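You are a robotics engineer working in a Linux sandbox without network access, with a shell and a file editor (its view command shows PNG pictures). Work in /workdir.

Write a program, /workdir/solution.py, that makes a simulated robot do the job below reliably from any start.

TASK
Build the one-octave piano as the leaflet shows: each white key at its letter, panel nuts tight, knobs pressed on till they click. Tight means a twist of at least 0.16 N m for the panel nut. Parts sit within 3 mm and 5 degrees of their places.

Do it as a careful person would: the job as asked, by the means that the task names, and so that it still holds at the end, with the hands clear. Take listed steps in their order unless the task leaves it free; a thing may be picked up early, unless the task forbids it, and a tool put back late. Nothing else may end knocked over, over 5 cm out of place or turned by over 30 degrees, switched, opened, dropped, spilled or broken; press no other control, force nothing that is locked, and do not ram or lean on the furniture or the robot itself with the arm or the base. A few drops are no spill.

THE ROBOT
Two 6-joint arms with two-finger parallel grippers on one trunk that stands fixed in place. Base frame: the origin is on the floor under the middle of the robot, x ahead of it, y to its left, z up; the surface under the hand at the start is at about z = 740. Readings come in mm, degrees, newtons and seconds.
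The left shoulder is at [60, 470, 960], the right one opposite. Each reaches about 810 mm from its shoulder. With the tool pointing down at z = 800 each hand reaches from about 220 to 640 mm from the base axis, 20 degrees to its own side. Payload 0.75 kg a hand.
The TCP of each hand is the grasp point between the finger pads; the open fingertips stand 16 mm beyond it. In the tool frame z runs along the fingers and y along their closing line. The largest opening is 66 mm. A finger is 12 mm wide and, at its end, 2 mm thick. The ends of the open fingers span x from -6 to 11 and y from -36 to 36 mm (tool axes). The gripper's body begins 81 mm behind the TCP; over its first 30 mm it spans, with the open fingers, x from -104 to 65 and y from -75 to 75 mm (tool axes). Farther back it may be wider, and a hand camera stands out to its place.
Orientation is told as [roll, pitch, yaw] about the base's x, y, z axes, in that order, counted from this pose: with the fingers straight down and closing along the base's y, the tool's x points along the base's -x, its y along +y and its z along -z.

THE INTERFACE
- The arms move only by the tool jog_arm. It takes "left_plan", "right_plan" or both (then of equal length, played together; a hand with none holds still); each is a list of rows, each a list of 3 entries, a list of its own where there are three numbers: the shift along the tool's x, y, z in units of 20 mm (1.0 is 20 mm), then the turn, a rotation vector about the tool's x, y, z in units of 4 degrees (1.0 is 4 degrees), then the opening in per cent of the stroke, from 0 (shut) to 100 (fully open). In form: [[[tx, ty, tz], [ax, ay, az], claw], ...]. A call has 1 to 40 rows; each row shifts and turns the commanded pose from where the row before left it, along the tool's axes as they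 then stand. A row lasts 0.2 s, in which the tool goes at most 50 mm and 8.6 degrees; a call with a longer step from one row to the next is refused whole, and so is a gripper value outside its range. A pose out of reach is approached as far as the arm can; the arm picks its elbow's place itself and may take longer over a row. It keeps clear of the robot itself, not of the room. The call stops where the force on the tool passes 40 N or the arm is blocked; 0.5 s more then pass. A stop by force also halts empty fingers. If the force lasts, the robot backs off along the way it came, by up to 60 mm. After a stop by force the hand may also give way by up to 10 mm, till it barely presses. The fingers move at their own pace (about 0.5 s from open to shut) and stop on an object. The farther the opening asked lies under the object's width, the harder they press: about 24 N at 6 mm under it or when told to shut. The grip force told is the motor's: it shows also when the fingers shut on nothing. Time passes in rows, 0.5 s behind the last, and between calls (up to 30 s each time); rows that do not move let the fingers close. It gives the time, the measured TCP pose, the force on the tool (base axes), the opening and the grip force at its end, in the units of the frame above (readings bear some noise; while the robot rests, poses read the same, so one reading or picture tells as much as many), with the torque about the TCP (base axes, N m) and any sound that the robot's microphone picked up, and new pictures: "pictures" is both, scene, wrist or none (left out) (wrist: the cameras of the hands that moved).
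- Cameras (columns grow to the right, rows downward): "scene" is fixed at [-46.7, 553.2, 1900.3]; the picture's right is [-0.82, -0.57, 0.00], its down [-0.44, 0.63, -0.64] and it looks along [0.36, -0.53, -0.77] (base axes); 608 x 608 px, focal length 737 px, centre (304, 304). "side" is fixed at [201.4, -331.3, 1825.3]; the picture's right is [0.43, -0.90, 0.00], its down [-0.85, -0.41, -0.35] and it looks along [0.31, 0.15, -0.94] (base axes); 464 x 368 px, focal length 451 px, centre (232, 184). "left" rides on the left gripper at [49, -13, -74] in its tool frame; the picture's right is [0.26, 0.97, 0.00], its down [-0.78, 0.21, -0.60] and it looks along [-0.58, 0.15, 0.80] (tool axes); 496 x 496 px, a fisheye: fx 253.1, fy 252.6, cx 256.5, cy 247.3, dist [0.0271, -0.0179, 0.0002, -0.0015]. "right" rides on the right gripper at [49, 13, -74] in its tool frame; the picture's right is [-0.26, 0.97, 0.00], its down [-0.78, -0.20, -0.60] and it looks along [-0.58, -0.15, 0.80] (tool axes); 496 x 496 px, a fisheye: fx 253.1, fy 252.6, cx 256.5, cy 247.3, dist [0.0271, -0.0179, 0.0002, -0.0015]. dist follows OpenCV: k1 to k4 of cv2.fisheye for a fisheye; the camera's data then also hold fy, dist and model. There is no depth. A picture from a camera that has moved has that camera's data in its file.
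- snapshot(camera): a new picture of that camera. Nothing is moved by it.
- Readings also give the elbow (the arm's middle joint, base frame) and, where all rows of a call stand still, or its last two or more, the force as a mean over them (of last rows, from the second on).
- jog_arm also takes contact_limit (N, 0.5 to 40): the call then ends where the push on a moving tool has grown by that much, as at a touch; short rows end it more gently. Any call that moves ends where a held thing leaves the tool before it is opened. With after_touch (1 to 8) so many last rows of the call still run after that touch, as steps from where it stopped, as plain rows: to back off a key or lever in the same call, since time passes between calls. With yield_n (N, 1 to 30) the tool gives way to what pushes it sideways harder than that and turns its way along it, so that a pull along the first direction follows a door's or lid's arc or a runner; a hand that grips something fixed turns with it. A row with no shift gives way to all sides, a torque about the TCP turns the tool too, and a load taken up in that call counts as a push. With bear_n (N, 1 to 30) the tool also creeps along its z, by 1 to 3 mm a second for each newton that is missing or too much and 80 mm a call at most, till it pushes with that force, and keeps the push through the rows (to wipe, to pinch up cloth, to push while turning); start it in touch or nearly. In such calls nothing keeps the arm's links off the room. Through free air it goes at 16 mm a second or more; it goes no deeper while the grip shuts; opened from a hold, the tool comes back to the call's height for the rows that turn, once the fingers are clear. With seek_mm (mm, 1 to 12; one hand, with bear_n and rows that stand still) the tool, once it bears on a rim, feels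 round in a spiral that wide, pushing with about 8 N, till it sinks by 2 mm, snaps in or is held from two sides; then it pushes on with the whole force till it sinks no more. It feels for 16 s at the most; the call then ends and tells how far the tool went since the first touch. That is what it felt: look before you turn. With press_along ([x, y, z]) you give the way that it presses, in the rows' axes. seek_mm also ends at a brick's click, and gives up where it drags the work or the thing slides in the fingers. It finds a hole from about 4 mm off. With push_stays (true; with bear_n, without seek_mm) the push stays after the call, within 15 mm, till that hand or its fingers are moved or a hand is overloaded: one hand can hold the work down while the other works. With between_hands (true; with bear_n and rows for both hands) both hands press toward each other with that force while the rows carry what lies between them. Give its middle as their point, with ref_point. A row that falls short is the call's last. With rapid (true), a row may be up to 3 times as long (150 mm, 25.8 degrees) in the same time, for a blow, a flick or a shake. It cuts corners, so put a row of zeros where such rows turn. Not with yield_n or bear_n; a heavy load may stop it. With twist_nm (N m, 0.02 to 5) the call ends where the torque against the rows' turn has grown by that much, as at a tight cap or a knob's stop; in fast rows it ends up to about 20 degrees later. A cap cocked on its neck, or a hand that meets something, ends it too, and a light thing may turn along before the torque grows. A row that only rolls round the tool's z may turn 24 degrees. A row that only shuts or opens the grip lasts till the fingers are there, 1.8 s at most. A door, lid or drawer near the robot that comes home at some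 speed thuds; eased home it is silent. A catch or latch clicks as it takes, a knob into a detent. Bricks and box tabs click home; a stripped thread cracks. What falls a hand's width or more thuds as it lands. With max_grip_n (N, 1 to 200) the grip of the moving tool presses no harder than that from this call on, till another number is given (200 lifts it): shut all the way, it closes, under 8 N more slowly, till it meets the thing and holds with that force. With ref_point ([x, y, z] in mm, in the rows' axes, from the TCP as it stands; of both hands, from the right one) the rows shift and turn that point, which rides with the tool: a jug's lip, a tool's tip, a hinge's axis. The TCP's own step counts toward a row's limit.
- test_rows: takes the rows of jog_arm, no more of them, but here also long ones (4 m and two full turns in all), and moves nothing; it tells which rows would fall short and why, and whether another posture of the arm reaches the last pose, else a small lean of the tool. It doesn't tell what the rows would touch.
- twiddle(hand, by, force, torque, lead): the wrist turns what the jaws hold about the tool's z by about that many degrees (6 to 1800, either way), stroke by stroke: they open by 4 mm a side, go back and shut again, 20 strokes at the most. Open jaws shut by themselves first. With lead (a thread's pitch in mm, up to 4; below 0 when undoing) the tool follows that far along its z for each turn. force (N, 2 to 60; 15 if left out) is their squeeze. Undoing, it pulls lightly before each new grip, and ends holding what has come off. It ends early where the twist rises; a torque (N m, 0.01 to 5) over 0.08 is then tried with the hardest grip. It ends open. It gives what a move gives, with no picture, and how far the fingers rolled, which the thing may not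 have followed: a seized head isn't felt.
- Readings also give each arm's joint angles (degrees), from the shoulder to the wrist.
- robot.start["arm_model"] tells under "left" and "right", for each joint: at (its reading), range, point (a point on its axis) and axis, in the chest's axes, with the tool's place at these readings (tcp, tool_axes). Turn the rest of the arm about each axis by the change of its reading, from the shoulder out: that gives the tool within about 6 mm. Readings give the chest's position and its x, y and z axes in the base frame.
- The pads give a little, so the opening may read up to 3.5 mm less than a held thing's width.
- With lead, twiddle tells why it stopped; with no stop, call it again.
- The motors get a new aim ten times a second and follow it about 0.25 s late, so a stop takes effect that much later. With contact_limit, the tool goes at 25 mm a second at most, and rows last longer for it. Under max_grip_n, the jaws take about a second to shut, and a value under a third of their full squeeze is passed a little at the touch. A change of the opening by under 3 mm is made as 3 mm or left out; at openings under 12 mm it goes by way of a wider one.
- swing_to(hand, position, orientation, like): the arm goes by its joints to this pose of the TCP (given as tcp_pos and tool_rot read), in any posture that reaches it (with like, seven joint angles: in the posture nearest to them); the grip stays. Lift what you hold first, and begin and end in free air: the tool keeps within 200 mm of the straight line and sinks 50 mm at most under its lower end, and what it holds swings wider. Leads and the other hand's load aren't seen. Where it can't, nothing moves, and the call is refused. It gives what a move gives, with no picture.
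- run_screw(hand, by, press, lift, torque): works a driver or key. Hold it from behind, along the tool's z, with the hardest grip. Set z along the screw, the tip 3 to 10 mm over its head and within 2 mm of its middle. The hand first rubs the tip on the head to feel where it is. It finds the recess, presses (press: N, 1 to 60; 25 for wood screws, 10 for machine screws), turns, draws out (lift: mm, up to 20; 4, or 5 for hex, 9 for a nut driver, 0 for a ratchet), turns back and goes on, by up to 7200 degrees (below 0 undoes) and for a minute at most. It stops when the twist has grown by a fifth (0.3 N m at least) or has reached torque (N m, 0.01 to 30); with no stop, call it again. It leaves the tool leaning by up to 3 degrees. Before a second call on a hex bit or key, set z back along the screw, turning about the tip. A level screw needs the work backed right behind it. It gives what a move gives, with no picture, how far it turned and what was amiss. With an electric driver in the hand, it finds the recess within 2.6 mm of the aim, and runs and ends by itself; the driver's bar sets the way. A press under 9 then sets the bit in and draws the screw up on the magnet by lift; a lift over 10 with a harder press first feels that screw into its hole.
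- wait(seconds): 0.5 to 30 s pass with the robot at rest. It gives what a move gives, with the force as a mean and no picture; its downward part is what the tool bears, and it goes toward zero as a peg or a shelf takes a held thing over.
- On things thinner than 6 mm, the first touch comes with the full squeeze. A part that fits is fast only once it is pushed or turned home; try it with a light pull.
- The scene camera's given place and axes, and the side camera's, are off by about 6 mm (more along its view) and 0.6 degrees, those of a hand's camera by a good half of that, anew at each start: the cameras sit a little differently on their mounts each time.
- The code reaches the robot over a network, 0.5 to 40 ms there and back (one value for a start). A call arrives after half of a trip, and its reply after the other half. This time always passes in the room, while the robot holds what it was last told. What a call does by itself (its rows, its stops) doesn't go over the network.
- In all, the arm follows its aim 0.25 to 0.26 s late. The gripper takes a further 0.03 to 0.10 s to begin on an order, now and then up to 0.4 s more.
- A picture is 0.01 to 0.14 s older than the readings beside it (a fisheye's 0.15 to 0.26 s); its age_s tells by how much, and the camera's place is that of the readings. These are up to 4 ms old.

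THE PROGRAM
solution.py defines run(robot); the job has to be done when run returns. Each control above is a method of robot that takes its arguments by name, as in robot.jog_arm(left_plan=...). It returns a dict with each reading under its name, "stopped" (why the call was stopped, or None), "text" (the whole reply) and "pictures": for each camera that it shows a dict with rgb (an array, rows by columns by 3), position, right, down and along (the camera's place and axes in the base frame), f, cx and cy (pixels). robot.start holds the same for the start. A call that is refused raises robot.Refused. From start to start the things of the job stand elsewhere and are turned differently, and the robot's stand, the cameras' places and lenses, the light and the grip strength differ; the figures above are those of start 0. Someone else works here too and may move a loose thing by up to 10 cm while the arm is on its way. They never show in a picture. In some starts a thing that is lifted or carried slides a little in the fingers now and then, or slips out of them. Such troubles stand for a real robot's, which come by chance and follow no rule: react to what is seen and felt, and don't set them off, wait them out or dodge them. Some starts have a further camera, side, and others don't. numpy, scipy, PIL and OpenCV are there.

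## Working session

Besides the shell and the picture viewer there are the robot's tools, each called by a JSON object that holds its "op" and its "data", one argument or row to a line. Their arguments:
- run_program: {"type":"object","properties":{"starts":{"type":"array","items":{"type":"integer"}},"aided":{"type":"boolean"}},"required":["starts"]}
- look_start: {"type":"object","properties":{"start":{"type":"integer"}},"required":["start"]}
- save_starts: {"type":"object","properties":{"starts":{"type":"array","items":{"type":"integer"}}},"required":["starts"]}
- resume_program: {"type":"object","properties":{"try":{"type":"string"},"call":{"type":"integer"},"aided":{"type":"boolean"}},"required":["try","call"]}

Start 0 reads:
clock: 0.0
left_tcp_pos: [284.4, 46.1, 1061.5]
left_tool_rot: [0.7, 0.5, -0.3]
left_contact_force: [0.6, 0.4, -0.4]
left_ft_torque: [0.05, 0.02, -0.01]
left_finger_gap: 66.0
left_grip_force: 0.3
left_joint angles: [62.1, 27.0, 0.0, 51.3, 0.2, 102.6, 61.8]
left_elbow: [147.9, 303.2, 1200.1]
right_tcp_pos: [346.3, -232.7, 1011.0]
right_tool_rot: [-0.5, 0.6, 0.2]
right_contact_force: [-0.3, 0.3, 1.1]
right_ft_torque: [-0.02, 0.01, 0.01]
right_finger_gap: 66.0
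right_grip_force: 0.1
right_joint angles: [39.6, 3.5, 0.0, 95.1, 0.0, 82.2, 39.4]
right_elbow: [120.0, -420.0, 1255.9]
chest position: [0.1, -0.1, 959.6]
chest axes: [[1.0, 0.0004, 0.0], [-0.0004, 1.0, 0.0], [0.0, 0.0, 1.0]]
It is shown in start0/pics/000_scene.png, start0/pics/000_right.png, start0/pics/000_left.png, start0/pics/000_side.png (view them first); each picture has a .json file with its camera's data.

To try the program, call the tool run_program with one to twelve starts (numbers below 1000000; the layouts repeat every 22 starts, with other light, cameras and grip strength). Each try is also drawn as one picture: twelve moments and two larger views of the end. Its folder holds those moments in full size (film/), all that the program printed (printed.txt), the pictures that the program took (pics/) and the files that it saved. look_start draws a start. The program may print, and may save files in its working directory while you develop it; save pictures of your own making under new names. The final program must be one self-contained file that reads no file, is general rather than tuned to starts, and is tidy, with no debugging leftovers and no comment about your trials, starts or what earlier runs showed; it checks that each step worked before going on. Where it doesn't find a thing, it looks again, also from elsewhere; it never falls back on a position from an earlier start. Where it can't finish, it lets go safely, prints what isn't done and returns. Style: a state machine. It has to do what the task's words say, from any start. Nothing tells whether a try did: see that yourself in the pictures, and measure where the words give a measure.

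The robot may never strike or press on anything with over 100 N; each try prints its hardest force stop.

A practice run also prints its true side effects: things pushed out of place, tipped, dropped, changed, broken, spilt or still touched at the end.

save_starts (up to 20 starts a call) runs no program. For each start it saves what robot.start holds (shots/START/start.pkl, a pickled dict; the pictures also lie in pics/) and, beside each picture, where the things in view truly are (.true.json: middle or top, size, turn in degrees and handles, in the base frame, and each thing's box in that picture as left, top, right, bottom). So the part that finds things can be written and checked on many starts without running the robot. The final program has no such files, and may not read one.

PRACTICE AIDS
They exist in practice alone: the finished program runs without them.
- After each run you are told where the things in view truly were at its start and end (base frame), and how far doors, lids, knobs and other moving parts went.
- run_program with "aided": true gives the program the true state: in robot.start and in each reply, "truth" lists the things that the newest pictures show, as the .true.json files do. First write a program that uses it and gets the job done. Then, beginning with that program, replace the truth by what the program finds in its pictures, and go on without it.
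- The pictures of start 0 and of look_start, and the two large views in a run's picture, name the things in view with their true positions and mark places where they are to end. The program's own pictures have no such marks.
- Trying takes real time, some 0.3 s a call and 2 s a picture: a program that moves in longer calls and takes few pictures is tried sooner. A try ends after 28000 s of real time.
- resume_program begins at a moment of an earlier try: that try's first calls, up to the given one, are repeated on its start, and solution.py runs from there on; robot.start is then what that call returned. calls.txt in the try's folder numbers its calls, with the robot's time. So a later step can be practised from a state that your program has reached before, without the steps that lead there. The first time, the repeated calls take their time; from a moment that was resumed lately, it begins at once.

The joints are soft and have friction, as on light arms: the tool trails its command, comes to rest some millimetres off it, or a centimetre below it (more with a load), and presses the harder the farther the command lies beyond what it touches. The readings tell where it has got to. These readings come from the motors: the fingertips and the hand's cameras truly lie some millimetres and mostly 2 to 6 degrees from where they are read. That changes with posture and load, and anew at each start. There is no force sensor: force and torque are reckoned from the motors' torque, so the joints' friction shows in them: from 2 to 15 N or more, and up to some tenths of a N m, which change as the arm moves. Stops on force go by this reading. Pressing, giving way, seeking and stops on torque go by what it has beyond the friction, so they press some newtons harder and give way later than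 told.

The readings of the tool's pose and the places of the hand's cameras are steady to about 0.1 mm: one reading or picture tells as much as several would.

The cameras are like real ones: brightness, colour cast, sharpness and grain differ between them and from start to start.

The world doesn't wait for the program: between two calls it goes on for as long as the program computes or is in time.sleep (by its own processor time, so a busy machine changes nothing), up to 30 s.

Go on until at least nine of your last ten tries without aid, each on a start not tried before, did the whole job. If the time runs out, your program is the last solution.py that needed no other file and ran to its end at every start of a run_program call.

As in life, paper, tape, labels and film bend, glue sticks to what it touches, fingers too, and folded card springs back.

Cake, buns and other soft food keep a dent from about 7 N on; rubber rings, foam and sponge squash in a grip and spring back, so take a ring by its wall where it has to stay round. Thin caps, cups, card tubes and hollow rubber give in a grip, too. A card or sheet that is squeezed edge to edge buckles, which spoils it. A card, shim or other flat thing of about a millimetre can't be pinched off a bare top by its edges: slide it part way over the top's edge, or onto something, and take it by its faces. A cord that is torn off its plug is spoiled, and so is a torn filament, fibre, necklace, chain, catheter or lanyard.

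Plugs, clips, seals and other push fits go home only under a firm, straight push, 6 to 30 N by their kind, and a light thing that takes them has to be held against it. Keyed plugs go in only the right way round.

```bash
cd /workdir; ls -laR . | head -50; nproc; free -g; python3 -c "import cv2, numpy, scipy; print(cv2.__version__, numpy.__version__, scipy.__version__)"; python3 --version
```

```text
.:
total 16
drwxr-xr-x  4 agent agent 4096 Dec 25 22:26 .
drwxr-xr-x 22 root  root  4096 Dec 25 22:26 ..
drwxr-xr-x  2 agent agent 4096 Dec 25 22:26 pics
drwxr-xr-x  3 agent agent 4096 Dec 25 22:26 start0

./pics:
total 8
drwxr-xr-x 2 agent agent 4096 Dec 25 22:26 .
drwxr-xr-x 4 agent agent 4096 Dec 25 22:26 ..

./start0:
total 12
drwxr-xr-x 3 agent agent 4096 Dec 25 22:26 .
drwxr-xr-x 4 agent agent 4096 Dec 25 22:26 ..
drwxr-xr-x 2 agent agent 4096 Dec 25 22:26 pics

./start0/pics:
total 1584
drwxr-xr-x 2 agent agent   4096 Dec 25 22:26 .
drwxr-xr-x 3 agent agent   4096 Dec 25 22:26 ..
-rw-r--r-- 1 agent agent    272 Jan  1  1970 000_left.json
-rw-r--r-- 1 agent agent 400336 Jan  1  1970 000_left.png
-rw-r--r-- 1 agent agent    274 Jan  1  1970 000_right.json
-rw-r--r-- 1 agent agent 325182 Jan  1  1970 000_right.png
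-rw-r--r-- 1 agent agent    196 Jan  1  1970 000_scene.json
-rw-r--r-- 1 agent agent 597106 Jan  1  1970 000_scene.png
-rw-r--r-- 1 agent agent    197 Jan  1  1970 000_side.json
-rw-r--r-- 1 agent agent 269086 Jan  1  1970 000_side.png
2
               total        used        free      shared  buff/cache   available
Mem:               3           0           3           0           0           3
Swap:              0           0           0
4.12.0 2.3.5 1.16.1
Python 3.13.15
```

View /workdir/start0/pics/000_scene.png

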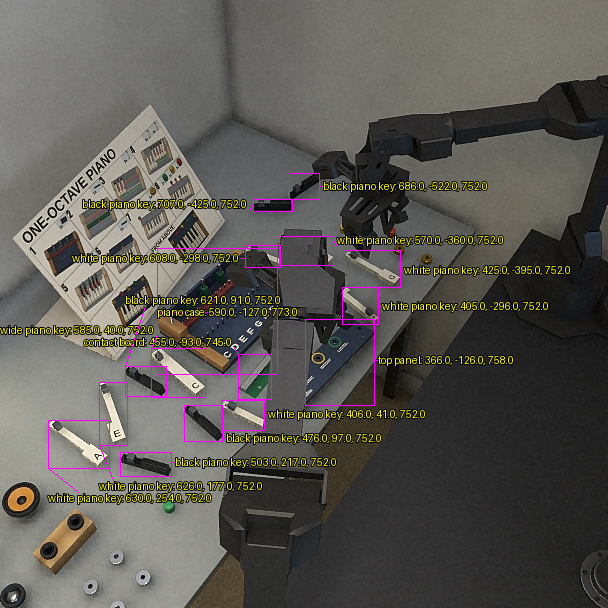

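View /workdir/start0/pics/000_right.png

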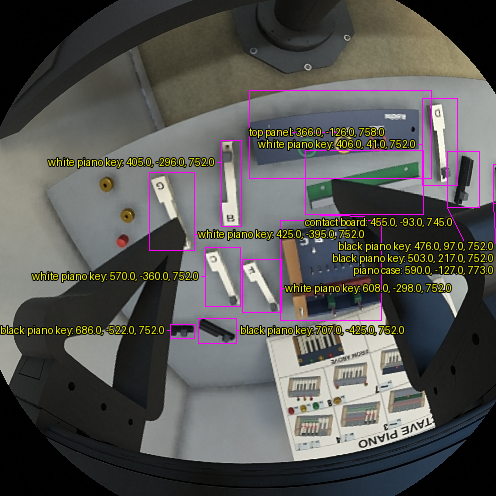

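View /workdir/start0/pics/000_left.png

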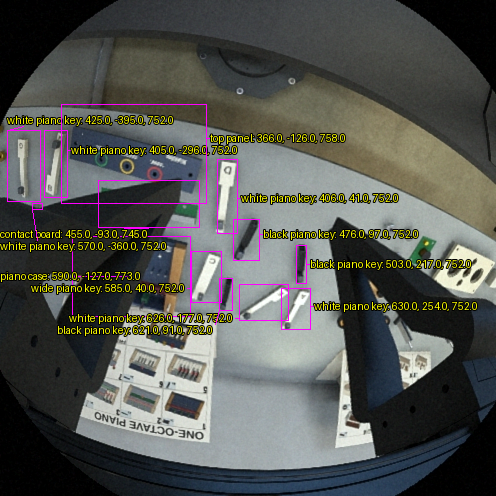

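View /workdir/start0/pics/000_side.png

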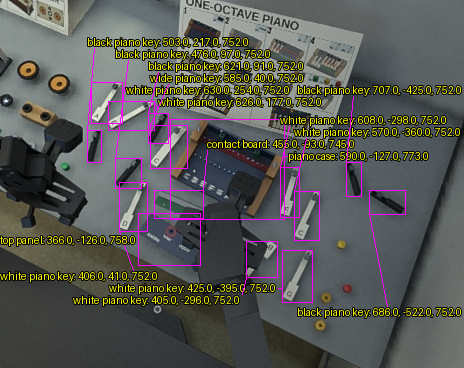

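{"op": "save_starts", "data": {
  "starts": [0,1,2,3,4,5,6,7,8,9,10,11,12,13,14,15,16,17,18,19]
}}

```text
shots/0: start.pkl, pics/000_scene.true.json, pics/000_right.true.json, pics/000_left.true.json, pics/000_side.true.json
shots/1: start.pkl, pics/000_scene.true.json, pics/000_right.true.json, pics/000_left.true.json, pics/000_side.true.json
shots/2: start.pkl, pics/000_scene.true.json, pics/000_right.true.json, pics/000_left.true.json, pics/000_side.true.json
shots/3: start.pkl, pics/000_scene.true.json, pics/000_right.true.json, pics/000_left.true.json, pics/000_side.true.json
shots/4: start.pkl, pics/000_scene.true.json, pics/000_right.true.json, pics/000_left.true.json, pics/000_side.true.json
shots/5: start.pkl, pics/000_scene.true.json, pics/000_right.true.json, pics/000_left.true.json, pics/000_side.true.json
shots/6: start.pkl, pics/000_scene.true.json, pics/000_right.true.json, pics/000_left.true.json, pics/000_side.true.json
shots/7: start.pkl, pics/000_scene.true.json, pics/000_right.true.json, pics/000_left.true.json, pics/000_side.true.json
shots/8: start.pkl, pics/000_scene.true.json, pics/000_right.true.json, pics/000_left.true.json, pics/000_side.true.json
shots/9: start.pkl, pics/000_scene.true.json, pics/000_right.true.json, pics/000_left.true.json, pics/000_side.true.json
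shots/10: start.pkl, pics/000_scene.true.json, pics/000_right.true.json, pics/000_left.true.json, pics/000_side.true.json
shots/11: start.pkl, pics/000_scene.true.json, pics/000_right.true.json, pics/000_left.true.json, pics/000_side.true.json
shots/12: start.pkl, pics/000_scene.true.json, pics/000_right.true.json, pics/000_left.true.json, pics/000_side.true.json
shots/13: start.pkl, pics/000_scene.true.json, pics/000_right.true.json, pics/000_left.true.json, pics/000_side.true.json
shots/14: start.pkl, pics/000_scene.true.json, pics/000_right.true.json, pics/000_left.true.json, pics/000_side.true.json
shots/15: start.pkl, pics/000_scene.true.json, pics/000_right.true.json, pics/000_left.true.json, pics/000_side.true.json
shots/16: start.pkl, pics/000_scene.true.json, pics/000_right.true.json, pics/000_left.true.json, pics/000_side.true.json
shots/17: start.pkl, pics/000_scene.true.json, pics/000_right.true.json, pics/000_left.true.json, pics/000_side.true.json
shots/18: start.pkl, pics/000_scene.true.json, pics/000_right.true.json, pics/000_left.true.json, pics/000_side.true.json
shots/19: start.pkl, pics/000_scene.true.json, pics/000_right.true.json, pics/000_left.true.json, pics/000_side.true.json
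```

```bash
cd /workdir; cat start0/pics/*.json; ls -R shots | head -40
```

```text
{"position": [236.8, 33.4, 1136.1], "right": [-0.2509, 0.9679, 0.0155], "down": [0.7824, 0.1932, 0.5921], "along": [0.5701, 0.1608, -0.8057], "f": 253.1, "cx": 256.5, "cy": 247.3, "fy": 252.6, "dist": [0.0271, -0.0179, 0.0002, -0.0015], "model": "fisheye", "age_s": 0.199}{"position": [299.4, -219.4, 1085.5], "right": [0.2528, 0.9674, -0.0113], "down": [0.7828, -0.1977, 0.5901], "along": [0.5687, -0.158, -0.8073], "f": 253.1, "cx": 256.5, "cy": 247.3, "fy": 252.6, "dist": [0.0271, -0.0179, 0.0002, -0.0015], "model": "fisheye", "age_s": 0.24}{"position": [-46.7, 553.2, 1900.3], "right": [-0.8224, -0.5689, 0.0], "down": [-0.4376, 0.6326, -0.639], "along": [0.3635, -0.5256, -0.7692], "f": 737.0, "cx": 304.0, "cy": 304.0, "age_s": 0.128}{"position": [201.4, -331.3, 1825.3], "right": [0.4325, -0.9016, 0.0], "down": [-0.8461, -0.4058, -0.3457], "along": [0.3117, 0.1495, -0.9383], "f": 451.2, "cx": 232.0, "cy": 184.0, "age_s": 0.125}shots:
0
1
10
11
12
13
14
15
16
17
18
19
2
3
4
5
6
7
8
9

shots/0:
pics
start.pkl

shots/0/pics:
000_left.json
000_left.png
000_left.true.json
000_right.json
000_right.png
000_right.true.json
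000_scene.json
000_scene.png
000_scene.true.json
000_side.json
000_side.png
000_side.true.json
```

```bash
cd /workdir; cat shots/0/pics/000_side.true.json; echo; cat shots/0/pics/000_scene.true.json | head -c 3000; python3 -c "
import pickle
d=pickle.load(open('shots/0/start.pkl','rb'))
for k,v in d.items():
    if k=='pictures':
        for c,p in v.items(): print(c,{a:(b if a!='rgb' else b.shape) for a,b in p.items()})
    else: print(k,repr(v))
"
```

```text
{"time_s": 0.0, "things": [{"name": "piano case", "centre": [590.0, -127.0, 773.0], "size": [236.0, 164.0, 66.0], "yaw": -92.0, "tilt": 0, "foot_top_z": [740.0, 806.0], "box": [170, 119, 284, 219]}, {"name": "contact board", "centre": [455.0, -93.0, 745.0], "size": [188.0, 39.0, 10.0], "yaw": -88.0, "tilt": 0, "foot_top_z": [740.0, 750.0], "box": [154, 190, 203, 218]}, {"name": "white piano key", "centre": [570.0, -360.0, 752.0], "size": [23.0, 128.0, 25.0], "yaw": -91.0, "tilt": 0, "foot_top_z": [740.0, 765.0], "box": [294, 191, 319, 240]}, {"name": "white piano key", "centre": [406.0, 41.0, 752.0], "size": [23.0, 128.0, 25.0], "yaw": -84.0, "tilt": 0, "foot_top_z": [740.0, 765.0], "box": [119, 182, 147, 231]}, {"name": "white piano key", "centre": [626.0, 177.0, 752.0], "size": [23.0, 128.0, 25.0], "yaw": -120.0, "tilt": 0, "foot_top_z": [740.0, 765.0], "box": [108, 101, 154, 130]}, {"name": "white piano key", "centre": [608.0, -298.0, 752.0], "size": [23.0, 128.0, 25.0], "yaw": -82.0, "tilt": 0, "foot_top_z": [740.0, 765.0], "box": [280, 167, 299, 217]}, {"name": "white piano key", "centre": [425.0, -395.0, 752.0], "size": [23.0, 128.0, 25.0], "yaw": -93.0, "tilt": 0, "foot_top_z": [740.0, 765.0], "box": [282, 250, 312, 302]}, {"name": "white piano key", "centre": [630.0, 254.0, 752.0], "size": [23.0, 128.0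, 25.0], "yaw": -90.0, "tilt": 0, "foot_top_z": [740.0, 765.0], "box": [91, 82, 122, 123]}, {"name": "white piano key", "centre": [405.0, -296.0, 752.0], "size": [23.0, 128.0, 25.0], "yaw": 77.0, "tilt": 0, "foot_top_z": [740.0, 765.0], "box": [246, 241, 277, 277]}, {"name": "wide piano key", "centre": [585.0, 40.0, 752.0], "size": [23.0, 128.0, 25.0], "yaw": -98.0, "tilt": 0, "foot_top_z": [740.0, 765.0], "box": [150, 125, 187, 168]}, {"name": "black piano key", "centre": [621.0, 91.0, 752.0], "size": [12.0, 88.0, 25.0], "yaw": -88.0, "tilt": 0, "foot_top_z": [740.0, 765.0], "box": [148, 113, 168, 143]}, {"name": "black piano key", "centre": [476.0, 97.0, 752.0], "size": [12.0, 88.0, 25.0], "yaw": -98.0, "tilt": 0, "foot_top_z": [740.0, 765.0], "box": [115, 158, 141, 188]}, {"name": "black piano key", "centre": [707.0, -425.0, 752.0], "size": [12.0, 88.0, 25.0], "yaw": -55.0, "tilt": 0, "foot_top_z": [740.0, 765.0], "box": [346, 162, 361, 196]}, {"name": "black piano key", "centre": [503.0, 217.0, 752.0], "size": [12.0, 88.0, 25.0], "yaw": -72.0, "tilt": 0, "foot_top_z": [740.0, 765.0], "box": [87, 130, 101, 162]}, {"name": "black piano key", "centre": [686.0, -522.0, 752.0], "size": [12.0, 88.0, 25.0], "yaw": -10.0, "tilt": 0, "foot_top_z": [740.0, 765.0], "box": [369, 190, 405, 214]}, {"name": "top panel", "centre": [366.0, -126.0, 758.0], "size": [236.0, 58.0, 8.0], "yaw": -95.0, "tilt": 0, "foot_top_z": [754.0, 762.0], "box": [138, 213, 200, 265]}]}
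{"time_s": 0.0, "things": [{"name": "piano case", "centre": [590.0, -127.0, 773.0], "size": [236.0, 164.0, 66.0], "yaw": -92.0, "tilt": 0, "foot_top_z": [740.0, 806.0], "box": [157, 248, 277, 374]}, {"name": "contact board", "centre": [455.0, -93.0, 745.0], "size": [188.0, 39.0, 10.0], "yaw": -88.0, "tilt": 0, "foot_top_z": [740.0, 750.0], "box": [238, 354, 271, 399]}, {"name": "white piano key", "centre": [570.0, -360.0, 752.0], "size": [23.0, 128.0, 25.0], "yaw": -91.0, "tilt": 0, "foot_top_z": [740.0, 765.0], "box": [279, 236, 333, 265]}, {"name": "white piano key", "centre": [406.0, 41.0, 752.0], "size": [23.0, 128.0, 25.0], "yaw": -84.0, "tilt": 0, "foot_top_z": [740.0, 765.0], "box": [221, 400, 264, 430]}, {"name": "white piano key", "centre": [626.0, 177.0, 752.0], "size": [23.0, 128.0, 25.0], "yaw": -120.0, "tilt": 0, "foot_top_z": [740.0, 765.0], "box": [99, 382, 127, 445]}, {"name": "white piano key", "centre": [608.0, -298.0, 752.0], "size": [23.0, 128.0, 25.0], "yaw": -82.0, "tilt": 0, "foot_top_z": [740.0, 765.0], "box": [245, 245, 280, 267]}, {"name": "white piano key", "centre": [425.0, -395.0, 752.0], "size": [23.0, 128.0, 25.0], "yaw": -93.0, "tilt": 0, "foot_top_z": [740.0, 765.0], "box": [345, 250, 400, 287]}, {"name": "white piano key", "centre": [630.0, 254.0, 752.0], "size": [23.0, 128.0, 25.0], "yaw": -90.0, "tilt": 0, "foot_top_z": [740.0, 765.0], "box": [48, 420, 109, 468]}, {"name": "white piano key", "centre": [405.0, -296.0, 752.0], "size": [23.0, 128.0, 25.0], "yaw": 77.0, "tilt": 0, "foot_top_z": [740.0, 765.0], "box": [342, 287, 378, 324]}, {"name": "wide piano key", "centre": [585.0, 40.0, 752.0], "size": [23.0, 128.0, 25.0], "yaw": -98.0, "tilt": 0, "foot_top_z": [740.0, 765.0], "box": [151, 348, 205, 397]}, {"name": "black piano key", "centre":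 [621.0, 91.0, 752.0], "size": [12.0, 88.0, 25.0], "yaw": -88.0, "tilt": 0, "foot_top_z": [740.0, 765.0], "box": [125, 366, 166, 396]}, {"name": "black piano key", "centre": [476.0, 97.0, 752.0], "size": [12.0, 88.0, 25.0], "yaw": -98.0, "tilt": 0, "foot_top_z": [740.0, 765.0], "box": [184, 405, 222, 441]}, {"name": "black piano key", "centre": [707.0, -425.0, 752.0], "size": [12.0, 88.0, 25.0], "yaw": -55.0, "tilt": 0, "foot_top_z": [740.0, 765.0], "box": [253, 199, 292, 211]}, {"name": "black piano key", "centre": [503.0, 217.0, 752.0], "size": [12.0, 88.0, 25.0], "yaw": -72.0, "tilt": 0, "foot_top_z": [740.0, 765.0], "box": [120, 452, 171, 476]}, {"name": "black piano key", "centre": [686.0, -522.0, 752.0], "size": [12.0, 88.0, 25.0], "yaw": -10.0, "tilt": 0, "foot_top_z": [740.0, 765.0], "box": [289, 173, 319, 199]}, {"name": "top panel", "centre": [366.0, -126.0, 758.0], "size": [236.0, 58.0, 8.0], "yaw": -95.0, "tilt": 0, "foot_top_z": [754.0, 762.0], "box": [305, 319, 374, 405]}]}stopped None
text 'clock: 0.0\nleft_tcp_pos: [284.4, 46.1, 1061.5]\nleft_tool_rot: [0.7, 0.5, -0.3]\nleft_contact_force: [0.6, 0.4, -0.4]\nleft_ft_torque: [0.05, 0.02, -0.01]\nleft_finger_gap: 66.0\nleft_grip_force: 0.3\nleft_joint angles: [62.1, 27.0, 0.0, 51.3, 0.2, 102.6, 61.8]\nleft_elbow: [147.9, 303.2, 1200.1]\nright_tcp_pos: [346.3, -232.7, 1011.0]\nright_tool_rot: [-0.5, 0.6, 0.2]\nright_contact_force: [-0.3, 0.3, 1.1]\nright_ft_torque: [-0.02, 0.01, 0.01]\nright_finger_gap: 66.0\nright_grip_force: 0.1\nright_joint angles: [39.6, 3.5, 0.0, 95.1, 0.0, 82.2, 39.4]\nright_elbow: [120.0, -420.0, 1255.9]\nchest position: [0.1, -0.1, 959.6]\nchest axes: [[1.0, 0.0004, 0.0], [-0.0004, 1.0, 0.0], [0.0, 0.0, 1.0]]'
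clock 0.0
left_tcp_pos [284.4, 46.1, 1061.5]
left_tool_rot [0.7, 0.5, -0.3]
left_contact_force [0.6, 0.4, -0.4]
left_ft_torque [0.05, 0.02, -0.01]
left_finger_gap 66.0
left_grip_force 0.3
left_joint angles [62.1, 27.0, 0.0, 51.3, 0.2, 102.6, 61.8]
left_elbow [147.9, 303.2, 1200.1]
right_tcp_pos [346.3, -232.7, 1011.0]
right_tool_rot [-0.5, 0.6, 0.2]
right_contact_force [-0.3, 0.3, 1.1]
right_ft_torque [-0.02, 0.01, 0.01]
right_finger_gap 66.0
right_grip_force 0.1
right_joint angles [39.6, 3.5, 0.0, 95.1, 0.0, 82.2, 39.4]
right_elbow [120.0, -420.0, 1255.9]
chest position [0.1, -0.1, 959.6]
chest axes [[1.0, 0.0004, 0.0], [-0.0004, 1.0, 0.0], [0.0, 0.0, 1.0]]
scene {'position': array([ -46.7,  553.2, 1900.3]), 'right': array([-0.8224, -0.5689,  0.    ]), 'down': array([-0.4376,  0.6326, -0.639 ]), 'along': array([ 0.3635, -0.5256, -0.7692]), 'f': 737.0, 'cx': 304.0, 'cy': 304.0, 'age_s': 0.128, 'rgb': (608, 608, 3)}
right {'position': array([ 299.4, -219.4, 1085.5]), 'right': array([ 0.2528,  0.9674, -0.0113]), 'down': array([ 0.7828, -0.1977,  0.5901]), 'along': array([ 0.5687, -0.158 , -0.8073]), 'f': 253.1, 'cx': 256.5, 'cy': 247.3, 'fy': 252.6, 'dist': array([ 0.0271, -0.0179,  0.0002, -0.0015]), 'model': 'fisheye', 'age_s': 0.24, 'rgb': (496, 496, 3)}
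left {'position': array([ 236.8,   33.4, 1136.1]), 'right': array([-0.2509,  0.9679,  0.0155]), 'down': array([0.7824, 0.1932, 0.5921]), 'along': array([ 0.5701,  0.1608, -0.8057]), 'f': 253.1, 'cx': 256.5, 'cy': 247.3, 'fy': 252.6, 'dist': array([ 0.0271, -0.0179,  0.0002, -0.0015]), 'model': 'fisheye', 'age_s': 0.199, 'rgb': (496, 496, 3)}
side {'position': array([ 201.4, -331.3, 1825.3]), 'right': array([ 0.4325, -0.9016,  0.    ]), 'down': array([-0.8461, -0.4058, -0.3457]), 'along': array([ 0.3117,  0.1495, -0.9383]), 'f': 451.2, 'cx': 232.0, 'cy': 184.0, 'age_s': 0.125, 'rgb': (368, 464, 3)}
arm_model {'left': {'at': [62.07, 26.97, 0.0, 51.32, 0.16, 102.63, 61.75], 'range': [[-175.0, 175.0], [-104.0, 70.0], [0.0, 0.0], [2.0, 178.0], [-175.0, 175.0], [-105.0, 126.0], [-175.0, 175.0]], 'point': [[60.0, 470.0, -48.1], [60.0, 470.0, 0.0], [60.0, 470.0, 0.0], [148.6, 302.9, 240.4], [240.3, 129.9, 280.9], [286.2, 43.4, 301.2], [285.2, 44.7, 196.5]], 'axis': [[0.0, 0.0, -1.0], [0.8835, 0.4684, 0.0], [0.0, 0.0, 0.0], [0.8835, 0.4684, 0.0], [-0.4587, 0.8651, -0.2028], [0.8838, 0.4679, -0.0027], [0.0099, -0.013, 0.9999]], 'slides': [False, False, False, False, False, False, False], 'tcp': [284.3, 45.9, 101.5], 'tool_axes': [[-0.9999, 0.0052, 0.0092], [0.0053, 0.9999, 0.0129], [-0.0091, 0.013, -0.9999]]}, 'right': {'at': [39.63, 3.53, 0.0, 95.12, 0.01, 82.2, 39.38], 'range': [[-175.0, 175.0], [-104.0, 70.0], [0.0, 0.0], [2.0, 178.0], [-175.0, 175.0], [-105.0, 126.0], [-175.0, 175.0]], 'point': [[60.0, -470.0, -48.0], [60.0, -470.0, 0.0], [60.0, -470.0, 0.0], [120.0, -420.3, 295.8], [272.3, -294.2, 265.7], [348.4, -231.2, 250.7], [347.2, -232.1, 145.9]], 'axis': [[0.0, 0.0, 1.0], [-0.6378, 0.7702, 0.0], [0.0, 0.0, 0.0], [-0.6378, 0.7702, 0.0], [0.7615, 0.6305, -0.1504], [-0.6378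, 0.7702, 0.0002], [-0.0115, -0.0093, -0.9999]], 'slides': [False, False, False, False, False, False, False], 'tcp': [346.2, -233.0, 50.9], 'tool_axes': [[-0.9999, -0.0034, 0.0108], [-0.0035, 1.0, -0.0092], [-0.0107, -0.0093, -0.9999]]}}
```

{"op": "save_starts", "data": {
  "starts": [20,21,22,23,24,25,26,27,28,29,30,31,32,33,34,35,36,37,38,39]
}}

```text
shots/20: start.pkl, pics/000_scene.true.json, pics/000_right.true.json, pics/000_left.true.json, pics/000_side.true.json
shots/21: start.pkl, pics/000_scene.true.json, pics/000_right.true.json, pics/000_left.true.json, pics/000_side.true.json
shots/22: start.pkl, pics/000_scene.true.json, pics/000_right.true.json, pics/000_left.true.json, pics/000_side.true.json
shots/23: start.pkl, pics/000_scene.true.json, pics/000_right.true.json, pics/000_left.true.json, pics/000_side.true.json
shots/24: start.pkl, pics/000_scene.true.json, pics/000_right.true.json, pics/000_left.true.json, pics/000_side.true.json
shots/25: start.pkl, pics/000_scene.true.json, pics/000_right.true.json, pics/000_left.true.json, pics/000_side.true.json
shots/26: start.pkl, pics/000_scene.true.json, pics/000_right.true.json, pics/000_left.true.json, pics/000_side.true.json
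shots/27: start.pkl, pics/000_scene.true.json, pics/000_right.true.json, pics/000_left.true.json, pics/000_side.true.json
shots/28: start.pkl, pics/000_scene.true.json, pics/000_right.true.json, pics/000_left.true.json, pics/000_side.true.json
shots/29: start.pkl, pics/000_scene.true.json, pics/000_right.true.json, pics/000_left.true.json, pics/000_side.true.json
shots/30: start.pkl, pics/000_scene.true.json, pics/000_right.true.json, pics/000_left.true.json, pics/000_side.true.json
shots/31: start.pkl, pics/000_scene.true.json, pics/000_right.true.json, pics/000_left.true.json, pics/000_side.true.json
shots/32: start.pkl, pics/000_scene.true.json, pics/000_right.true.json, pics/000_left.true.json, pics/000_side.true.json
shots/33: start.pkl, pics/000_scene.true.json, pics/000_right.true.json, pics/000_left.true.json, pics/000_side.true.json
shots/34: start.pkl, pics/000_scene.true.json, pics/000_right.true.json, pics/000_left.true.json, pics/000_side.true.json
shots/35: start.pkl, pics/000_scene.true.json, pics/000_right.true.json, pics/000_left.true.json, pics/000_side.true.json
shots/36: start.pkl, pics/000_scene.true.json, pics/000_right.true.json, pics/000_left.true.json, pics/000_side.true.json
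shots/37: start.pkl, pics/000_scene.true.json, pics/000_right.true.json, pics/000_left.true.json, pics/000_side.true.json
shots/38: start.pkl, pics/000_scene.true.json, pics/000_right.true.json, pics/000_left.true.json, pics/000_side.true.json
shots/39: start.pkl, pics/000_scene.true.json, pics/000_right.true.json, pics/000_left.true.json, pics/000_side.true.json
```

```bash
cd /workdir; mkdir -p tools tmp; cat > tools/montage.py <<'EOF'
import sys, cv2, numpy as np
def montage(files, out, cols=3, scale=1.0, labels=None):
    ims=[cv2.imread(f) if isinstance(f,str) else f for f in files]
    ims=[cv2.resize(i,None,fx=scale,fy=scale,interpolation=cv2.INTER_CUBIC if scale>1 else cv2.INTER_AREA) for i in ims]
    h=max(i.shape[0] for i in ims); w=max(i.shape[1] for i in ims)
    rows=(len(ims)+cols-1)//cols
    M=np.zeros((rows*h,cols*w,3),np.uint8)
    for k,i in enumerate(ims):
        r,c=divmod(k,cols); M[r*h:r*h+i.shape[0],c*w:c*w+i.shape[1]]=i
        lab=labels[k] if labels else (files[k][-28:] if isinstance(files[k],str) else str(k))
        cv2.putText(M,str(lab),(c*w+3,r*h+14),cv2.FONT_HERSHEY_SIMPLEX,0.45,(0,255,255),1)
    cv2.imwrite(out,M)
if __name__=='__main__':
    montage(sys.argv[4:],sys.argv[1],int(sys.argv[2]),float(sys.argv[3]))
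EOF
python3 - <<'EOF'
import json,glob,pickle
for s in range(40):
    T={}
    for f in glob.glob(f'shots/{s}/pics/*.true.json'):
        for t in json.load(open(f))['things']:
            T[(t['name'],tuple(t['centre']))]=t
    d=pickle.load(open(f'shots/{s}/start.pkl','rb'))
    print('==',s,len(T),list(d['pictures']), d['chest position'], d['left_tcp_pos'], d['right_tcp_pos'], d['pictures']['scene']['position'])
    if s<24:
      for k,t in sorted(T.items()):
        print('   ',t['name'][:11],[int(v) for v in t['centre']],int(t['yaw']), end=';')
      print()
EOF
```

```text
== 0 16 ['scene', 'right', 'left', 'side'] [0.1, -0.1, 959.6] [284.4, 46.1, 1061.5] [346.3, -232.7, 1011.0] [ -46.7  553.2 1900.3]
    black piano [476, 97, 752] -98;    black piano [503, 217, 752] -72;    black piano [621, 91, 752] -88;    black piano [686, -522, 752] -10;    black piano [707, -425, 752] -55;    contact boa [455, -93, 745] -88;    piano case [590, -127, 773] -92;    top panel [366, -126, 758] -95;    white piano [405, -296, 752] 77;    white piano [406, 41, 752] -84;    white piano [425, -395, 752] -93;    white piano [570, -360, 752] -91;    white piano [608, -298, 752] -82;    white piano [626, 177, 752] -120;    white piano [630, 254, 752] -90;    wide piano  [585, 40, 752] -98;
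== 1 16 ['scene', 'right', 'left', 'side'] [0.2, -0.1, 959.9] [351.4, -12.0, 955.1] [323.7, -359.3, 980.4] [-208.7  397.  1434. ]
    black piano [343, -62, 752] -93;    black piano [384, 85, 752] -68;    black piano [453, -565, 752] -2;    black piano [531, -517, 752] 106;    black piano [633, 68, 752] -179;    contact boa [383, -210, 745] -90;    piano case [523, -177, 773] -94;    top panel [298, -206, 758] -86;    white piano [330, -353, 752] -90;    white piano [380, -415, 752] -87;    white piano [380, 1, 752] -91;    white piano [508, 126, 752] 155;    white piano [542, -436, 752] -77;    white piano [556, -348, 752] -87;    white piano [626, 218, 752] 113;    wide piano  [562, -17, 752] -90;
== 2 16 ['scene', 'right', 'left', 'side'] [-0.2, -0.2, 959.9] [350.0, 34.8, 956.3] [325.9, -261.8, 1069.5] [ -21.6  518.7 2028.1]
    black piano [381, 73, 752] -84;    black piano [409, 185, 752] -162;    black piano [589, -412, 752] -84;    black piano [674, -550, 752] -43;    black piano [674, 77, 752] -65;    contact boa [395, -126, 745] -93;    piano case [572, -159, 773] -87;    top panel [303, -132, 758] -92;    white piano [351, -293, 752] -102;    white piano [369, 26, 752] -95;    white piano [392, -362, 752] -88;    white piano [533, 146, 752] -79;    white piano [551, -320, 752] -97;    white piano [565, -371, 752] -87;    white piano [743, 247, 752] -30;    wide piano  [514, 16, 752] -115;
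== 3 16 ['scene', 'right', 'left', 'side'] [0.1, 0.2, 960.0] [282.2, 61.9, 1085.0] [423.6, -362.0, 1036.7] [ 213.6  686.4 1407.5]
    black piano [449, 175, 752] -112;    black piano [480, 109, 752] -90;    black piano [592, 100, 752] -77;    black piano [601, -562, 752] 62;    black piano [719, -436, 752] 125;    contact boa [482, -124, 745] -96;    piano case [636, -152, 773] -93;    top panel [359, -169, 758] -94;    white piano [400, 27, 752] -109;    white piano [418, -321, 752] -87;    white piano [432, -369, 752] -95;    white piano [582, -314, 752] -93;    white piano [599, -367, 752] -96;    white piano [622, 164, 752] -97;    white piano [744, 245, 752] -20;    wide piano  [616, 39, 752] -85;
== 4 16 ['scene', 'right', 'left', 'side'] [0.0, -0.1, 960.0] [351.5, 2.3, 955.7] [320.9, -347.0, 1072.9] [ 109.   368.6 1624.6]
    black piano [365, 86, 752] 84;    black piano [395, 167, 752] -118;    black piano [530, -545, 752] 172;    black piano [548, 96, 752] -99;    black piano [574, -448, 752] 43;    contact boa [422, -157, 745] -93;    piano case [574, -155, 773] -95;    top panel [316, -128, 758] -94;    white piano [352, -290, 752] -93;    white piano [391, 23, 752] -95;    white piano [398, -377, 752] -70;    white piano [538, 139, 752] -91;    white piano [546, -316, 752] -91;    white piano [548, -359, 752] -86;    white piano [565, 222, 752] 47;    wide piano  [630, 38, 752] -79;
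== 5 16 ['scene', 'right', 'left', 'side'] [-0.1, -0.1, 960.0] [347.4, 57.0, 987.6] [435.5, -403.7, 997.4] [ 795.1  598.6 1419.7]
    black piano [371, 160, 752] 47;    black piano [534, 164, 752] -61;    black piano [648, -561, 752] -17;    black piano [663, 97, 752] -89;    black piano [729, -435, 752] -90;    contact boa [460, -186, 745] -87;    piano case [618, -128, 773] -96;    top panel [367, -164, 758] -99;    white piano [389, 35, 752] -100;    white piano [412, -363, 752] -92;    white piano [414, -319, 752] -93;    white piano [555, 275, 752] -103;    white piano [602, -308, 752] -107;    white piano [668, 145, 752] -83;    white piano [673, -385, 752] -85;    wide piano  [602, 36, 752] -98;
== 6 16 ['scene', 'right', 'left', 'side'] [-0.2, -0.0, 960.0] [350.2, 32.5, 956.9] [356.5, -313.2, 1074.4] [ 645.3  673.4 1413.3]
    black piano [429, 77, 752] -84;    black piano [478, 184, 752] -176;    black piano [547, -539, 752] -168;    black piano [558, 85, 752] 96;    black piano [720, -464, 752] -40;    contact boa [498, -181, 745] -94;    piano case [628, -118, 773] -91;    top panel [364, -117, 758] -81;    white piano [413, 36, 752] -89;    white piano [420, -323, 752] -93;    white piano [423, -367, 752] -89;    white piano [572, -371, 752] -82;    white piano [631, 157, 752] -108;    white piano [643, 291, 752] 88;    white piano [646, -313, 752] -87;    wide piano  [582, 35, 752] -96;
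== 7 16 ['scene', 'right', 'left', 'side'] [0.2, 0.1, 960.1] [350.0, 32.7, 956.5] [415.0, -365.6, 1029.4] [ 294.1  390.5 1699.5]
    black piano [352, 44, 752] -105;    black piano [482, 221, 752] 6;    black piano [502, -569, 752] -109;    black piano [532, -475, 752] 72;    black piano [584, 54, 752] -83;    contact boa [401, -196, 745] -84;    piano case [591, -201, 773] -90;    top panel [322, -174, 758] -90;    white piano [358, -414, 752] -96;    white piano [367, -346, 752] -74;    white piano [404, -12, 752] -92;    white piano [496, 108, 752] -100;    white piano [538, -417, 752] -91;    white piano [606, -361, 752] -93;    white piano [638, 198, 752] -10;    wide piano  [572, -23, 752] -71;
== 8 16 ['scene', 'right', 'left', 'side'] [0.0, 0.1, 959.9] [348.9, 48.8, 1013.3] [411.6, -354.4, 1004.3] [ 766.4  877.  1680. ]
    black piano [359, 103, 752] -89;    black piano [387, 159, 752] -82;    black piano [551, -519, 752] -51;    black piano [593, 98, 752] -111;    black piano [616, -456, 752] -101;    contact boa [399, -130, 745] -84;    piano case [539, -140, 773] -90;    top panel [315, -158, 758] -94;    white piano [334, -373, 752] -88;    white piano [375, -320, 752] -84;    white piano [394, 38, 752] -81;    white piano [519, 173, 752] -106;    white piano [525, -360, 752] -106;    white piano [571, -301, 752] 86;    white piano [609, 279, 752] -39;    wide piano  [554, 33, 752] -88;
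== 9 16 ['scene', 'right', 'left', 'side'] [0.0, 0.1, 960.1] [351.0, 11.1, 955.4] [380.6, -280.5, 1020.9] [ 156.   430.2 1709.7]
    black piano [369, 169, 752] -169;    black piano [440, 54, 752] -88;    black piano [633, 67, 752] -77;    black piano [664, -488, 752] -33;    black piano [686, -374, 752] -59;    contact boa [395, -124, 745] -90;    piano case [530, -150, 773] -85;    top panel [302, -153, 758] -83;    white piano [353, -308, 752] -93;    white piano [375, 19, 752] -90;    white piano [403, -363, 752] -86;    white piano [556, 140, 752] -83;    white piano [562, -377, 752] -84;    white piano [565, -316, 752] -83;    white piano [654, 279, 752] 136;    wide piano  [614, 11, 752] -86;
== 10 16 ['scene', 'right', 'left', 'side'] [0.0, 0.1, 960.1] [344.6, 75.8, 1016.2] [440.5, -274.3, 992.6] [  67.   525.4 1931.2]
    black piano [382, 175, 752] -96;    black piano [482, 104, 752] -68;    black piano [608, 87, 752] -92;    black piano [609, -534, 752] -59;    black piano [618, -444, 752] -110;    contact boa [467, -131, 745] -84;    piano case [620, -125, 773] -89;    top panel [367, -137, 758] -94;    white piano [443, 38, 752] -77;    white piano [455, -298, 752] -97;    white piano [484, -364, 752] -77;    white piano [597, 216, 752] -98;    white piano [634, -365, 752] -91;    white piano [652, -289, 752] -83;    white piano [664, 127, 752] -92;    wide piano  [619, 42, 752] -97;
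== 11 16 ['scene', 'right', 'left', 'side'] [0.0, 0.0, 960.2] [351.0, 27.7, 989.2] [337.0, -246.9, 1044.5] [ 166.2  409.  1603.8]
    black piano [369, 147, 752] -102;    black piano [395, 75, 752] 62;    black piano [576, -488, 752] -139;    black piano [604, 105, 752] -114;    black piano [653, -490, 752] -19;    contact boa [449, -130, 745] -99;    piano case [612, -119, 773] -84;    top panel [350, -169, 758] -87;    white piano [413, -5, 752] -92;    white piano [418, -368, 752] -89;    white piano [423, -315, 752] -90;    white piano [570, -368, 752] -89;    white piano [572, 276, 752] 101;    white piano [640, -284, 752] -97;    white piano [661, 177, 752] -95;    wide piano  [578, 38, 752] -89;
== 12 16 ['scene', 'right', 'left', 'side'] [0.0, -0.1, 960.1] [348.9, 41.2, 956.8] [346.5, -231.8, 1012.8] [ 166.9  886.4 2222.3]
    black piano [489, 149, 752] 89;    black piano [493, 224, 752] -84;    black piano [601, -565, 752] -78;    black piano [648, 70, 752] -78;    black piano [691, -390, 752] 177;    contact boa [463, -135, 745] -83;    piano case [615, -140, 773] 89;    top panel [356, -166, 758] -78;    white piano [379, -364, 752] -89;    white piano [399, 53, 752] -91;    white piano [435, -316, 752] -89;    white piano [567, -371, 752] -91;    white piano [580, -300, 752] -80;    white piano [650, 158, 752] -95;    white piano [732, 249, 752] 127;    wide piano  [580, 18, 752] -87;
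== 13 16 ['scene', 'right', 'left', 'side'] [-0.1, 0.1, 960.0] [283.8, 52.7, 1064.1] [357.4, -362.1, 1023.1] [ 773.6  722.2 1746.9]
    black piano [346, 147, 752] -126;    black piano [518, 116, 752] -93;    black piano [522, 164, 752] -83;    black piano [527, -567, 752] -3;    black piano [593, -457, 752] -111;    contact boa [398, -171, 745] -91;    piano case [557, -152, 773] -85;    top panel [312, -123, 758] -82;    white piano [344, 35, 752] -81;    white piano [358, -316, 752] -83;    white piano [381, -428, 752] -75;    white piano [431, 241, 752] 92;    white piano [521, -313, 752] -83;    white piano [625, -369, 752] 91;    white piano [662, 121, 752] -86;    wide piano  [577, 28, 752] -69;
== 14 16 ['scene', 'right', 'left', 'side'] [0.1, 0.0, 960.0] [350.7, 22.2, 956.2] [475.4, -364.2, 1009.6] [ 199.8  692.6 1390.2]
    black piano [470, -476, 752] 100;    black piano [475, 238, 752] -153;    black piano [489, 102, 752] -74;    black piano [642, 101, 752] 93;    black piano [646, -382, 752] 54;    contact boa [412, -101, 745] -97;    piano case [565, -138, 773] -83;    top panel [307, -134, 758] -78;    white piano [372, -290, 752] -94;    white piano [377, -376, 752] -91;    white piano [386, 28, 752] -89;    white piano [518, -298, 752] -84;    white piano [527, -361, 752] -95;    white piano [623, 147, 752] 93;    white piano [652, 278, 752] 162;    wide piano  [531, 39, 752] -94;
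== 15 16 ['scene', 'right', 'left', 'side'] [-0.1, -0.0, 959.9] [346.4, 64.6, 1030.0] [363.7, -296.8, 1039.1] [ 624.8  664.9 1408.9]
    black piano [434, 85, 752] -103;    black piano [453, 196, 752] -9;    black piano [553, -549, 752] 159;    black piano [642, 86, 752] -94;    black piano [668, -476, 752] 53;    contact boa [460, -193, 745] -95;    piano case [609, -145, 773] -98;    top panel [365, -159, 758] -87;    white piano [423, -315, 752] -90;    white piano [429, -370, 752] 86;    white piano [435, 32, 752] 90;    white piano [583, 224, 752] 112;    white piano [587, 129, 752] -93;    white piano [612, -318, 752] -75;    white piano [664, -408, 752] -99;    wide piano  [636, 34, 752] -91;
== 16 16 ['scene', 'right', 'left', 'side'] [-0.1, 0.0, 960.1] [352.0, -0.7, 982.2] [378.9, -440.5, 1051.7] [ 153.9  784.5 1850.4]
    black piano [345, 101, 752] -67;    black piano [370, 39, 752] -104;    black piano [550, -506, 752] -108;    black piano [602, 41, 752] -89;    black piano [649, -594, 752] -132;    contact boa [390, -192, 745] 85;    piano case [557, -187, 773] -102;    top panel [315, -196, 758] -90;    white piano [331, -350, 752] -96;    white piano [351, -21, 752] -83;    white piano [432, -430, 752] -86;    white piano [546, 209, 752] -81;    white piano [564, -355, 752] -94;    white piano [592, -420, 752] -104;    white piano [595, 127, 752] 120;    wide piano  [567, -19, 752] -96;
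== 17 16 ['scene', 'right', 'left', 'side'] [-0.0, -0.1, 959.8] [351.5, 13.6, 956.9] [439.1, -395.6, 987.4] [ 748.   543.8 1513. ]
    black piano [438, 94, 752] -93;    black piano [445, 184, 752] -99;    black piano [535, -543, 752] 18;    black piano [598, -421, 752] -106;    black piano [633, 92, 752] -85;    contact boa [455, -136, 745] 99;    piano case [610, -117, 773] 86;    top panel [349, -130, 758] -90;    white piano [411, -375, 752] -100;    white piano [415, -304, 752] -99;    white piano [429, 43, 752] -90;    white piano [585, -368, 752] -83;    white piano [587, 165, 752] -65;    white piano [590, -311, 752] 91;    white piano [677, 274, 752] -115;    wide piano  [624, 44, 752] -85;
== 18 16 ['scene', 'right', 'left', 'side'] [-0.2, -0.0, 960.0] [351.5, 12.6, 956.8] [468.5, -352.5, 987.8] [ -18.9  685.1 1853.7]
    black piano [405, 97, 752] -90;    black piano [479, 140, 752] -83;    black piano [523, -550, 752] 69;    black piano [580, 93, 752] -107;    black piano [610, -444, 752] -104;    contact boa [456, -150, 745] -91;    piano case [593, -129, 773] 82;    top panel [371, -151, 758] -98;    white piano [408, -311, 752] -92;    white piano [428, -398, 752] -103;    white piano [431, 52, 752] -88;    white piano [600, -309, 752] -76;    white piano [612, 149, 752] -99;    white piano [623, -377, 752] -88;    white piano [726, 245, 752] 178;    wide piano  [610, 30, 752] -94;
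== 19 16 ['scene', 'right', 'left', 'side'] [-0.0, 0.1, 959.8] [351.8, 17.7, 1004.0] [350.3, -278.9, 1080.4] [-112.7  418.1 1952.1]
    black piano [392, 131, 752] -80;    black piano [443, 64, 752] -76;    black piano [589, -413, 752] -78;    black piano [627, 77, 752] -89;    black piano [750, -422, 752] 79;    contact boa [461, -180, 745] -87;    piano case [600, -135, 773] -96;    top panel [349, -158, 758] -94;    white piano [379, -308, 752] -87;    white piano [381, 9, 752] -99;    white piano [406, -362, 752] -100;    white piano [530, 260, 752] 33;    white piano [589, 159, 752] -87;    white piano [594, -302, 752] -92;    white piano [609, -366, 752] -92;    wide piano  [604, 36, 752] -96;
== 20 16 ['scene', 'right', 'left', 'side'] [0.1, -0.2, 960.0] [344.1, 74.7, 992.7] [331.2, -254.7, 1073.9] [ 123.9  592.9 2024.1]
    black piano [355, 101, 752] -98;    black piano [367, 152, 752] -70;    black piano [498, 110, 752] -76;    black piano [537, -451, 752] -121;    black piano [630, -559, 752] -29;    contact boa [402, -91, 745] -88;    piano case [552, -115, 773] -88;    top panel [308, -115, 758] -92;    white piano [337, 44, 752] -89;    white piano [374, -376, 752] -79;    white piano [445, -312, 752] -99;    white piano [511, 282, 752] -53;    white piano [531, 194, 752] 78;    white piano [601, -369, 752] -95;    white piano [644, -300, 752] 87;    wide piano  [519, 45, 752] -89;
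== 21 16 ['scene', 'right', 'left', 'side'] [-0.0, -0.1, 959.9] [285.2, 42.8, 1040.1] [407.3, -393.5, 981.2] [ 633.7  602.  1374.4]
    black piano [316, 73, 752] -90;    black piano [367, 171, 752] 2;    black piano [419, -525, 752] 84;    black piano [555, 82, 752] -90;    black piano [559, -462, 752] -63;    contact boa [402, -105, 745] -89;    piano case [558, -128, 773] -82;    top panel [316, -124, 758] -93;    white piano [365, 34, 752] -92;    white piano [373, -367, 752] -89;    white piano [390, -301, 752] 92;    white piano [531, 124, 752] -88;    white piano [543, -297, 752] -78;    white piano [558, -358, 752] -87;    white piano [705, 118, 752] 108;    wide piano  [584, 44, 752] -93;
== 22 16 ['scene', 'right', 'left', 'side'] [-0.1, -0.1, 960.1] [350.0, 32.5, 956.9] [359.3, -306.8, 1022.7] [ 176.5  509.9 1553.2]
    black piano [476, 97, 752] -98;    black piano [503, 217, 752] -72;    black piano [621, 91, 752] -88;    black piano [686, -522, 752] -10;    black piano [707, -426, 752] -55;    contact boa [455, -93, 745] -88;    piano case [590, -127, 773] -92;    top panel [366, -127, 758] -95;    white piano [404, -297, 752] 77;    white piano [406, 41, 752] -84;    white piano [425, -395, 752] -93;    white piano [570, -360, 752] -91;    white piano [608, -298, 752] -82;    white piano [626, 176, 752] -120;    white piano [631, 254, 752] -90;    wide piano  [585, 40, 752] -98;
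== 23 16 ['scene', 'right', 'left', 'side'] [0.0, -0.0, 960.0] [351.4, 16.9, 956.1] [352.9, -417.2, 999.9] [ 159.2  386.7 1670.5]
    black piano [343, -62, 752] -93;    black piano [384, 85, 752] -68;    black piano [453, -565, 752] -2;    black piano [531, -517, 752] 106;    black piano [633, 68, 752] -179;    contact boa [383, -210, 745] -90;    piano case [523, -177, 773] -94;    top panel [298, -206, 758] -86;    white piano [330, -353, 752] -90;    white piano [380, -415, 752] -87;    white piano [380, 1, 752] -91;    white piano [508, 126, 752] 155;    white piano [542, -436, 752] -77;    white piano [556, -348, 752] -87;    white piano [626, 218, 752] 113;    wide piano  [562, -17, 752] -90;
== 24 16 ['scene', 'right', 'left', 'side'] [-0.0, -0.2, 960.0] [351.5, 15.1, 956.2] [385.7, -344.7, 1013.7] [  65.5  588.5 2014. ]
== 25 16 ['scene', 'right', 'left', 'side'] [0.1, -0.1, 959.9] [284.0, 51.2, 1038.7] [417.3, -299.5, 1031.5] [ 268.5  449.1 1693.9]
== 26 16 ['scene', 'right', 'left', 'side'] [-0.0, -0.0, 960.0] [350.9, 21.2, 955.8] [337.1, -246.1, 1079.2] [ 221.1  346.3 1677.6]
== 27 16 ['scene', 'right', 'left', 'side'] [0.2, -0.0, 959.9] [283.5, 53.7, 1070.1] [446.6, -339.7, 1040.1] [ 139.9  870.9 1700.7]
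== 28 16 ['scene', 'right', 'left', 'side'] [0.0, -0.1, 960.0] [287.5, 20.6, 1049.0] [392.0, -316.6, 1078.7] [ 304.6  672.9 1451. ]
== 29 16 ['scene', 'right', 'left', 'side'] [-0.0, -0.1, 960.0] [286.1, -25.1, 984.6] [378.9, -356.9, 988.7] [ 114.   342.1 1691.4]
== 30 16 ['scene', 'right', 'left', 'side'] [-0.1, 0.1, 960.1] [351.5, 9.6, 955.8] [464.5, -341.5, 1014.2] [ -20.2  564.4 1961. ]
== 31 16 ['scene', 'right', 'left', 'side'] [-0.1, 0.1, 960.2] [351.3, 9.2, 992.0] [395.1, -294.9, 1065.5] [ 224.1  469.  1698.9]
== 32 16 ['scene', 'right', 'left', 'side'] [0.1, 0.1, 959.9] [284.5, 49.4, 1075.1] [350.1, -228.0, 1048.9] [ 262.1  885.6 1634.3]
== 33 16 ['scene', 'right', 'left', 'side'] [0.0, -0.0, 959.9] [350.0, 37.9, 956.3] [398.6, -362.2, 1001.9] [  10.5  580.5 1870.3]
== 34 16 ['scene', 'right', 'left', 'side'] [-0.0, -0.1, 959.9] [349.6, 40.1, 990.7] [423.9, -327.3, 1013.2] [-104.3  847.5 2151. ]
== 35 16 ['scene', 'right', 'left', 'side'] [-0.2, -0.0, 959.8] [351.9, 4.7, 955.5] [350.7, -292.2, 985.4] [ 617.8  720.8 1796.5]
== 36 16 ['scene', 'right', 'left', 'side'] [-0.0, -0.0, 960.1] [347.3, 58.4, 1031.0] [424.4, -375.5, 1013.5] [  49.8  154.1 2149.7]
== 37 16 ['scene', 'right', 'left', 'side'] [-0.0, -0.1, 960.0] [350.2, 32.7, 982.1] [326.6, -339.1, 1015.2] [ 258.4 -103.8 1847.9]
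== 38 16 ['scene', 'right', 'left', 'side'] [-0.0, 0.0, 960.1] [351.2, -18.3, 955.4] [327.9, -259.3, 1071.0] [ 315.4  690.7 1428.4]
== 39 16 ['scene', 'right', 'left', 'side'] [-0.1, -0.0, 959.9] [346.9, 58.5, 957.3] [468.7, -371.2, 994.0] [ 266.   441.5 1645.8]
```

```bash
cd /workdir; python3 tools/montage.py tmp/m1.png 3 1 shots/{0,1,2,3,4,5}/pics/000_scene.png; python3 -c "
import cv2
i=cv2.imread('shots/0/pics/000_scene.png')[90:380,0:290]
cv2.imwrite('tmp/a.png',cv2.resize(i,None,fx=4,fy=4,interpolation=cv2.INTER_CUBIC))"
```

```text
(no output)
```

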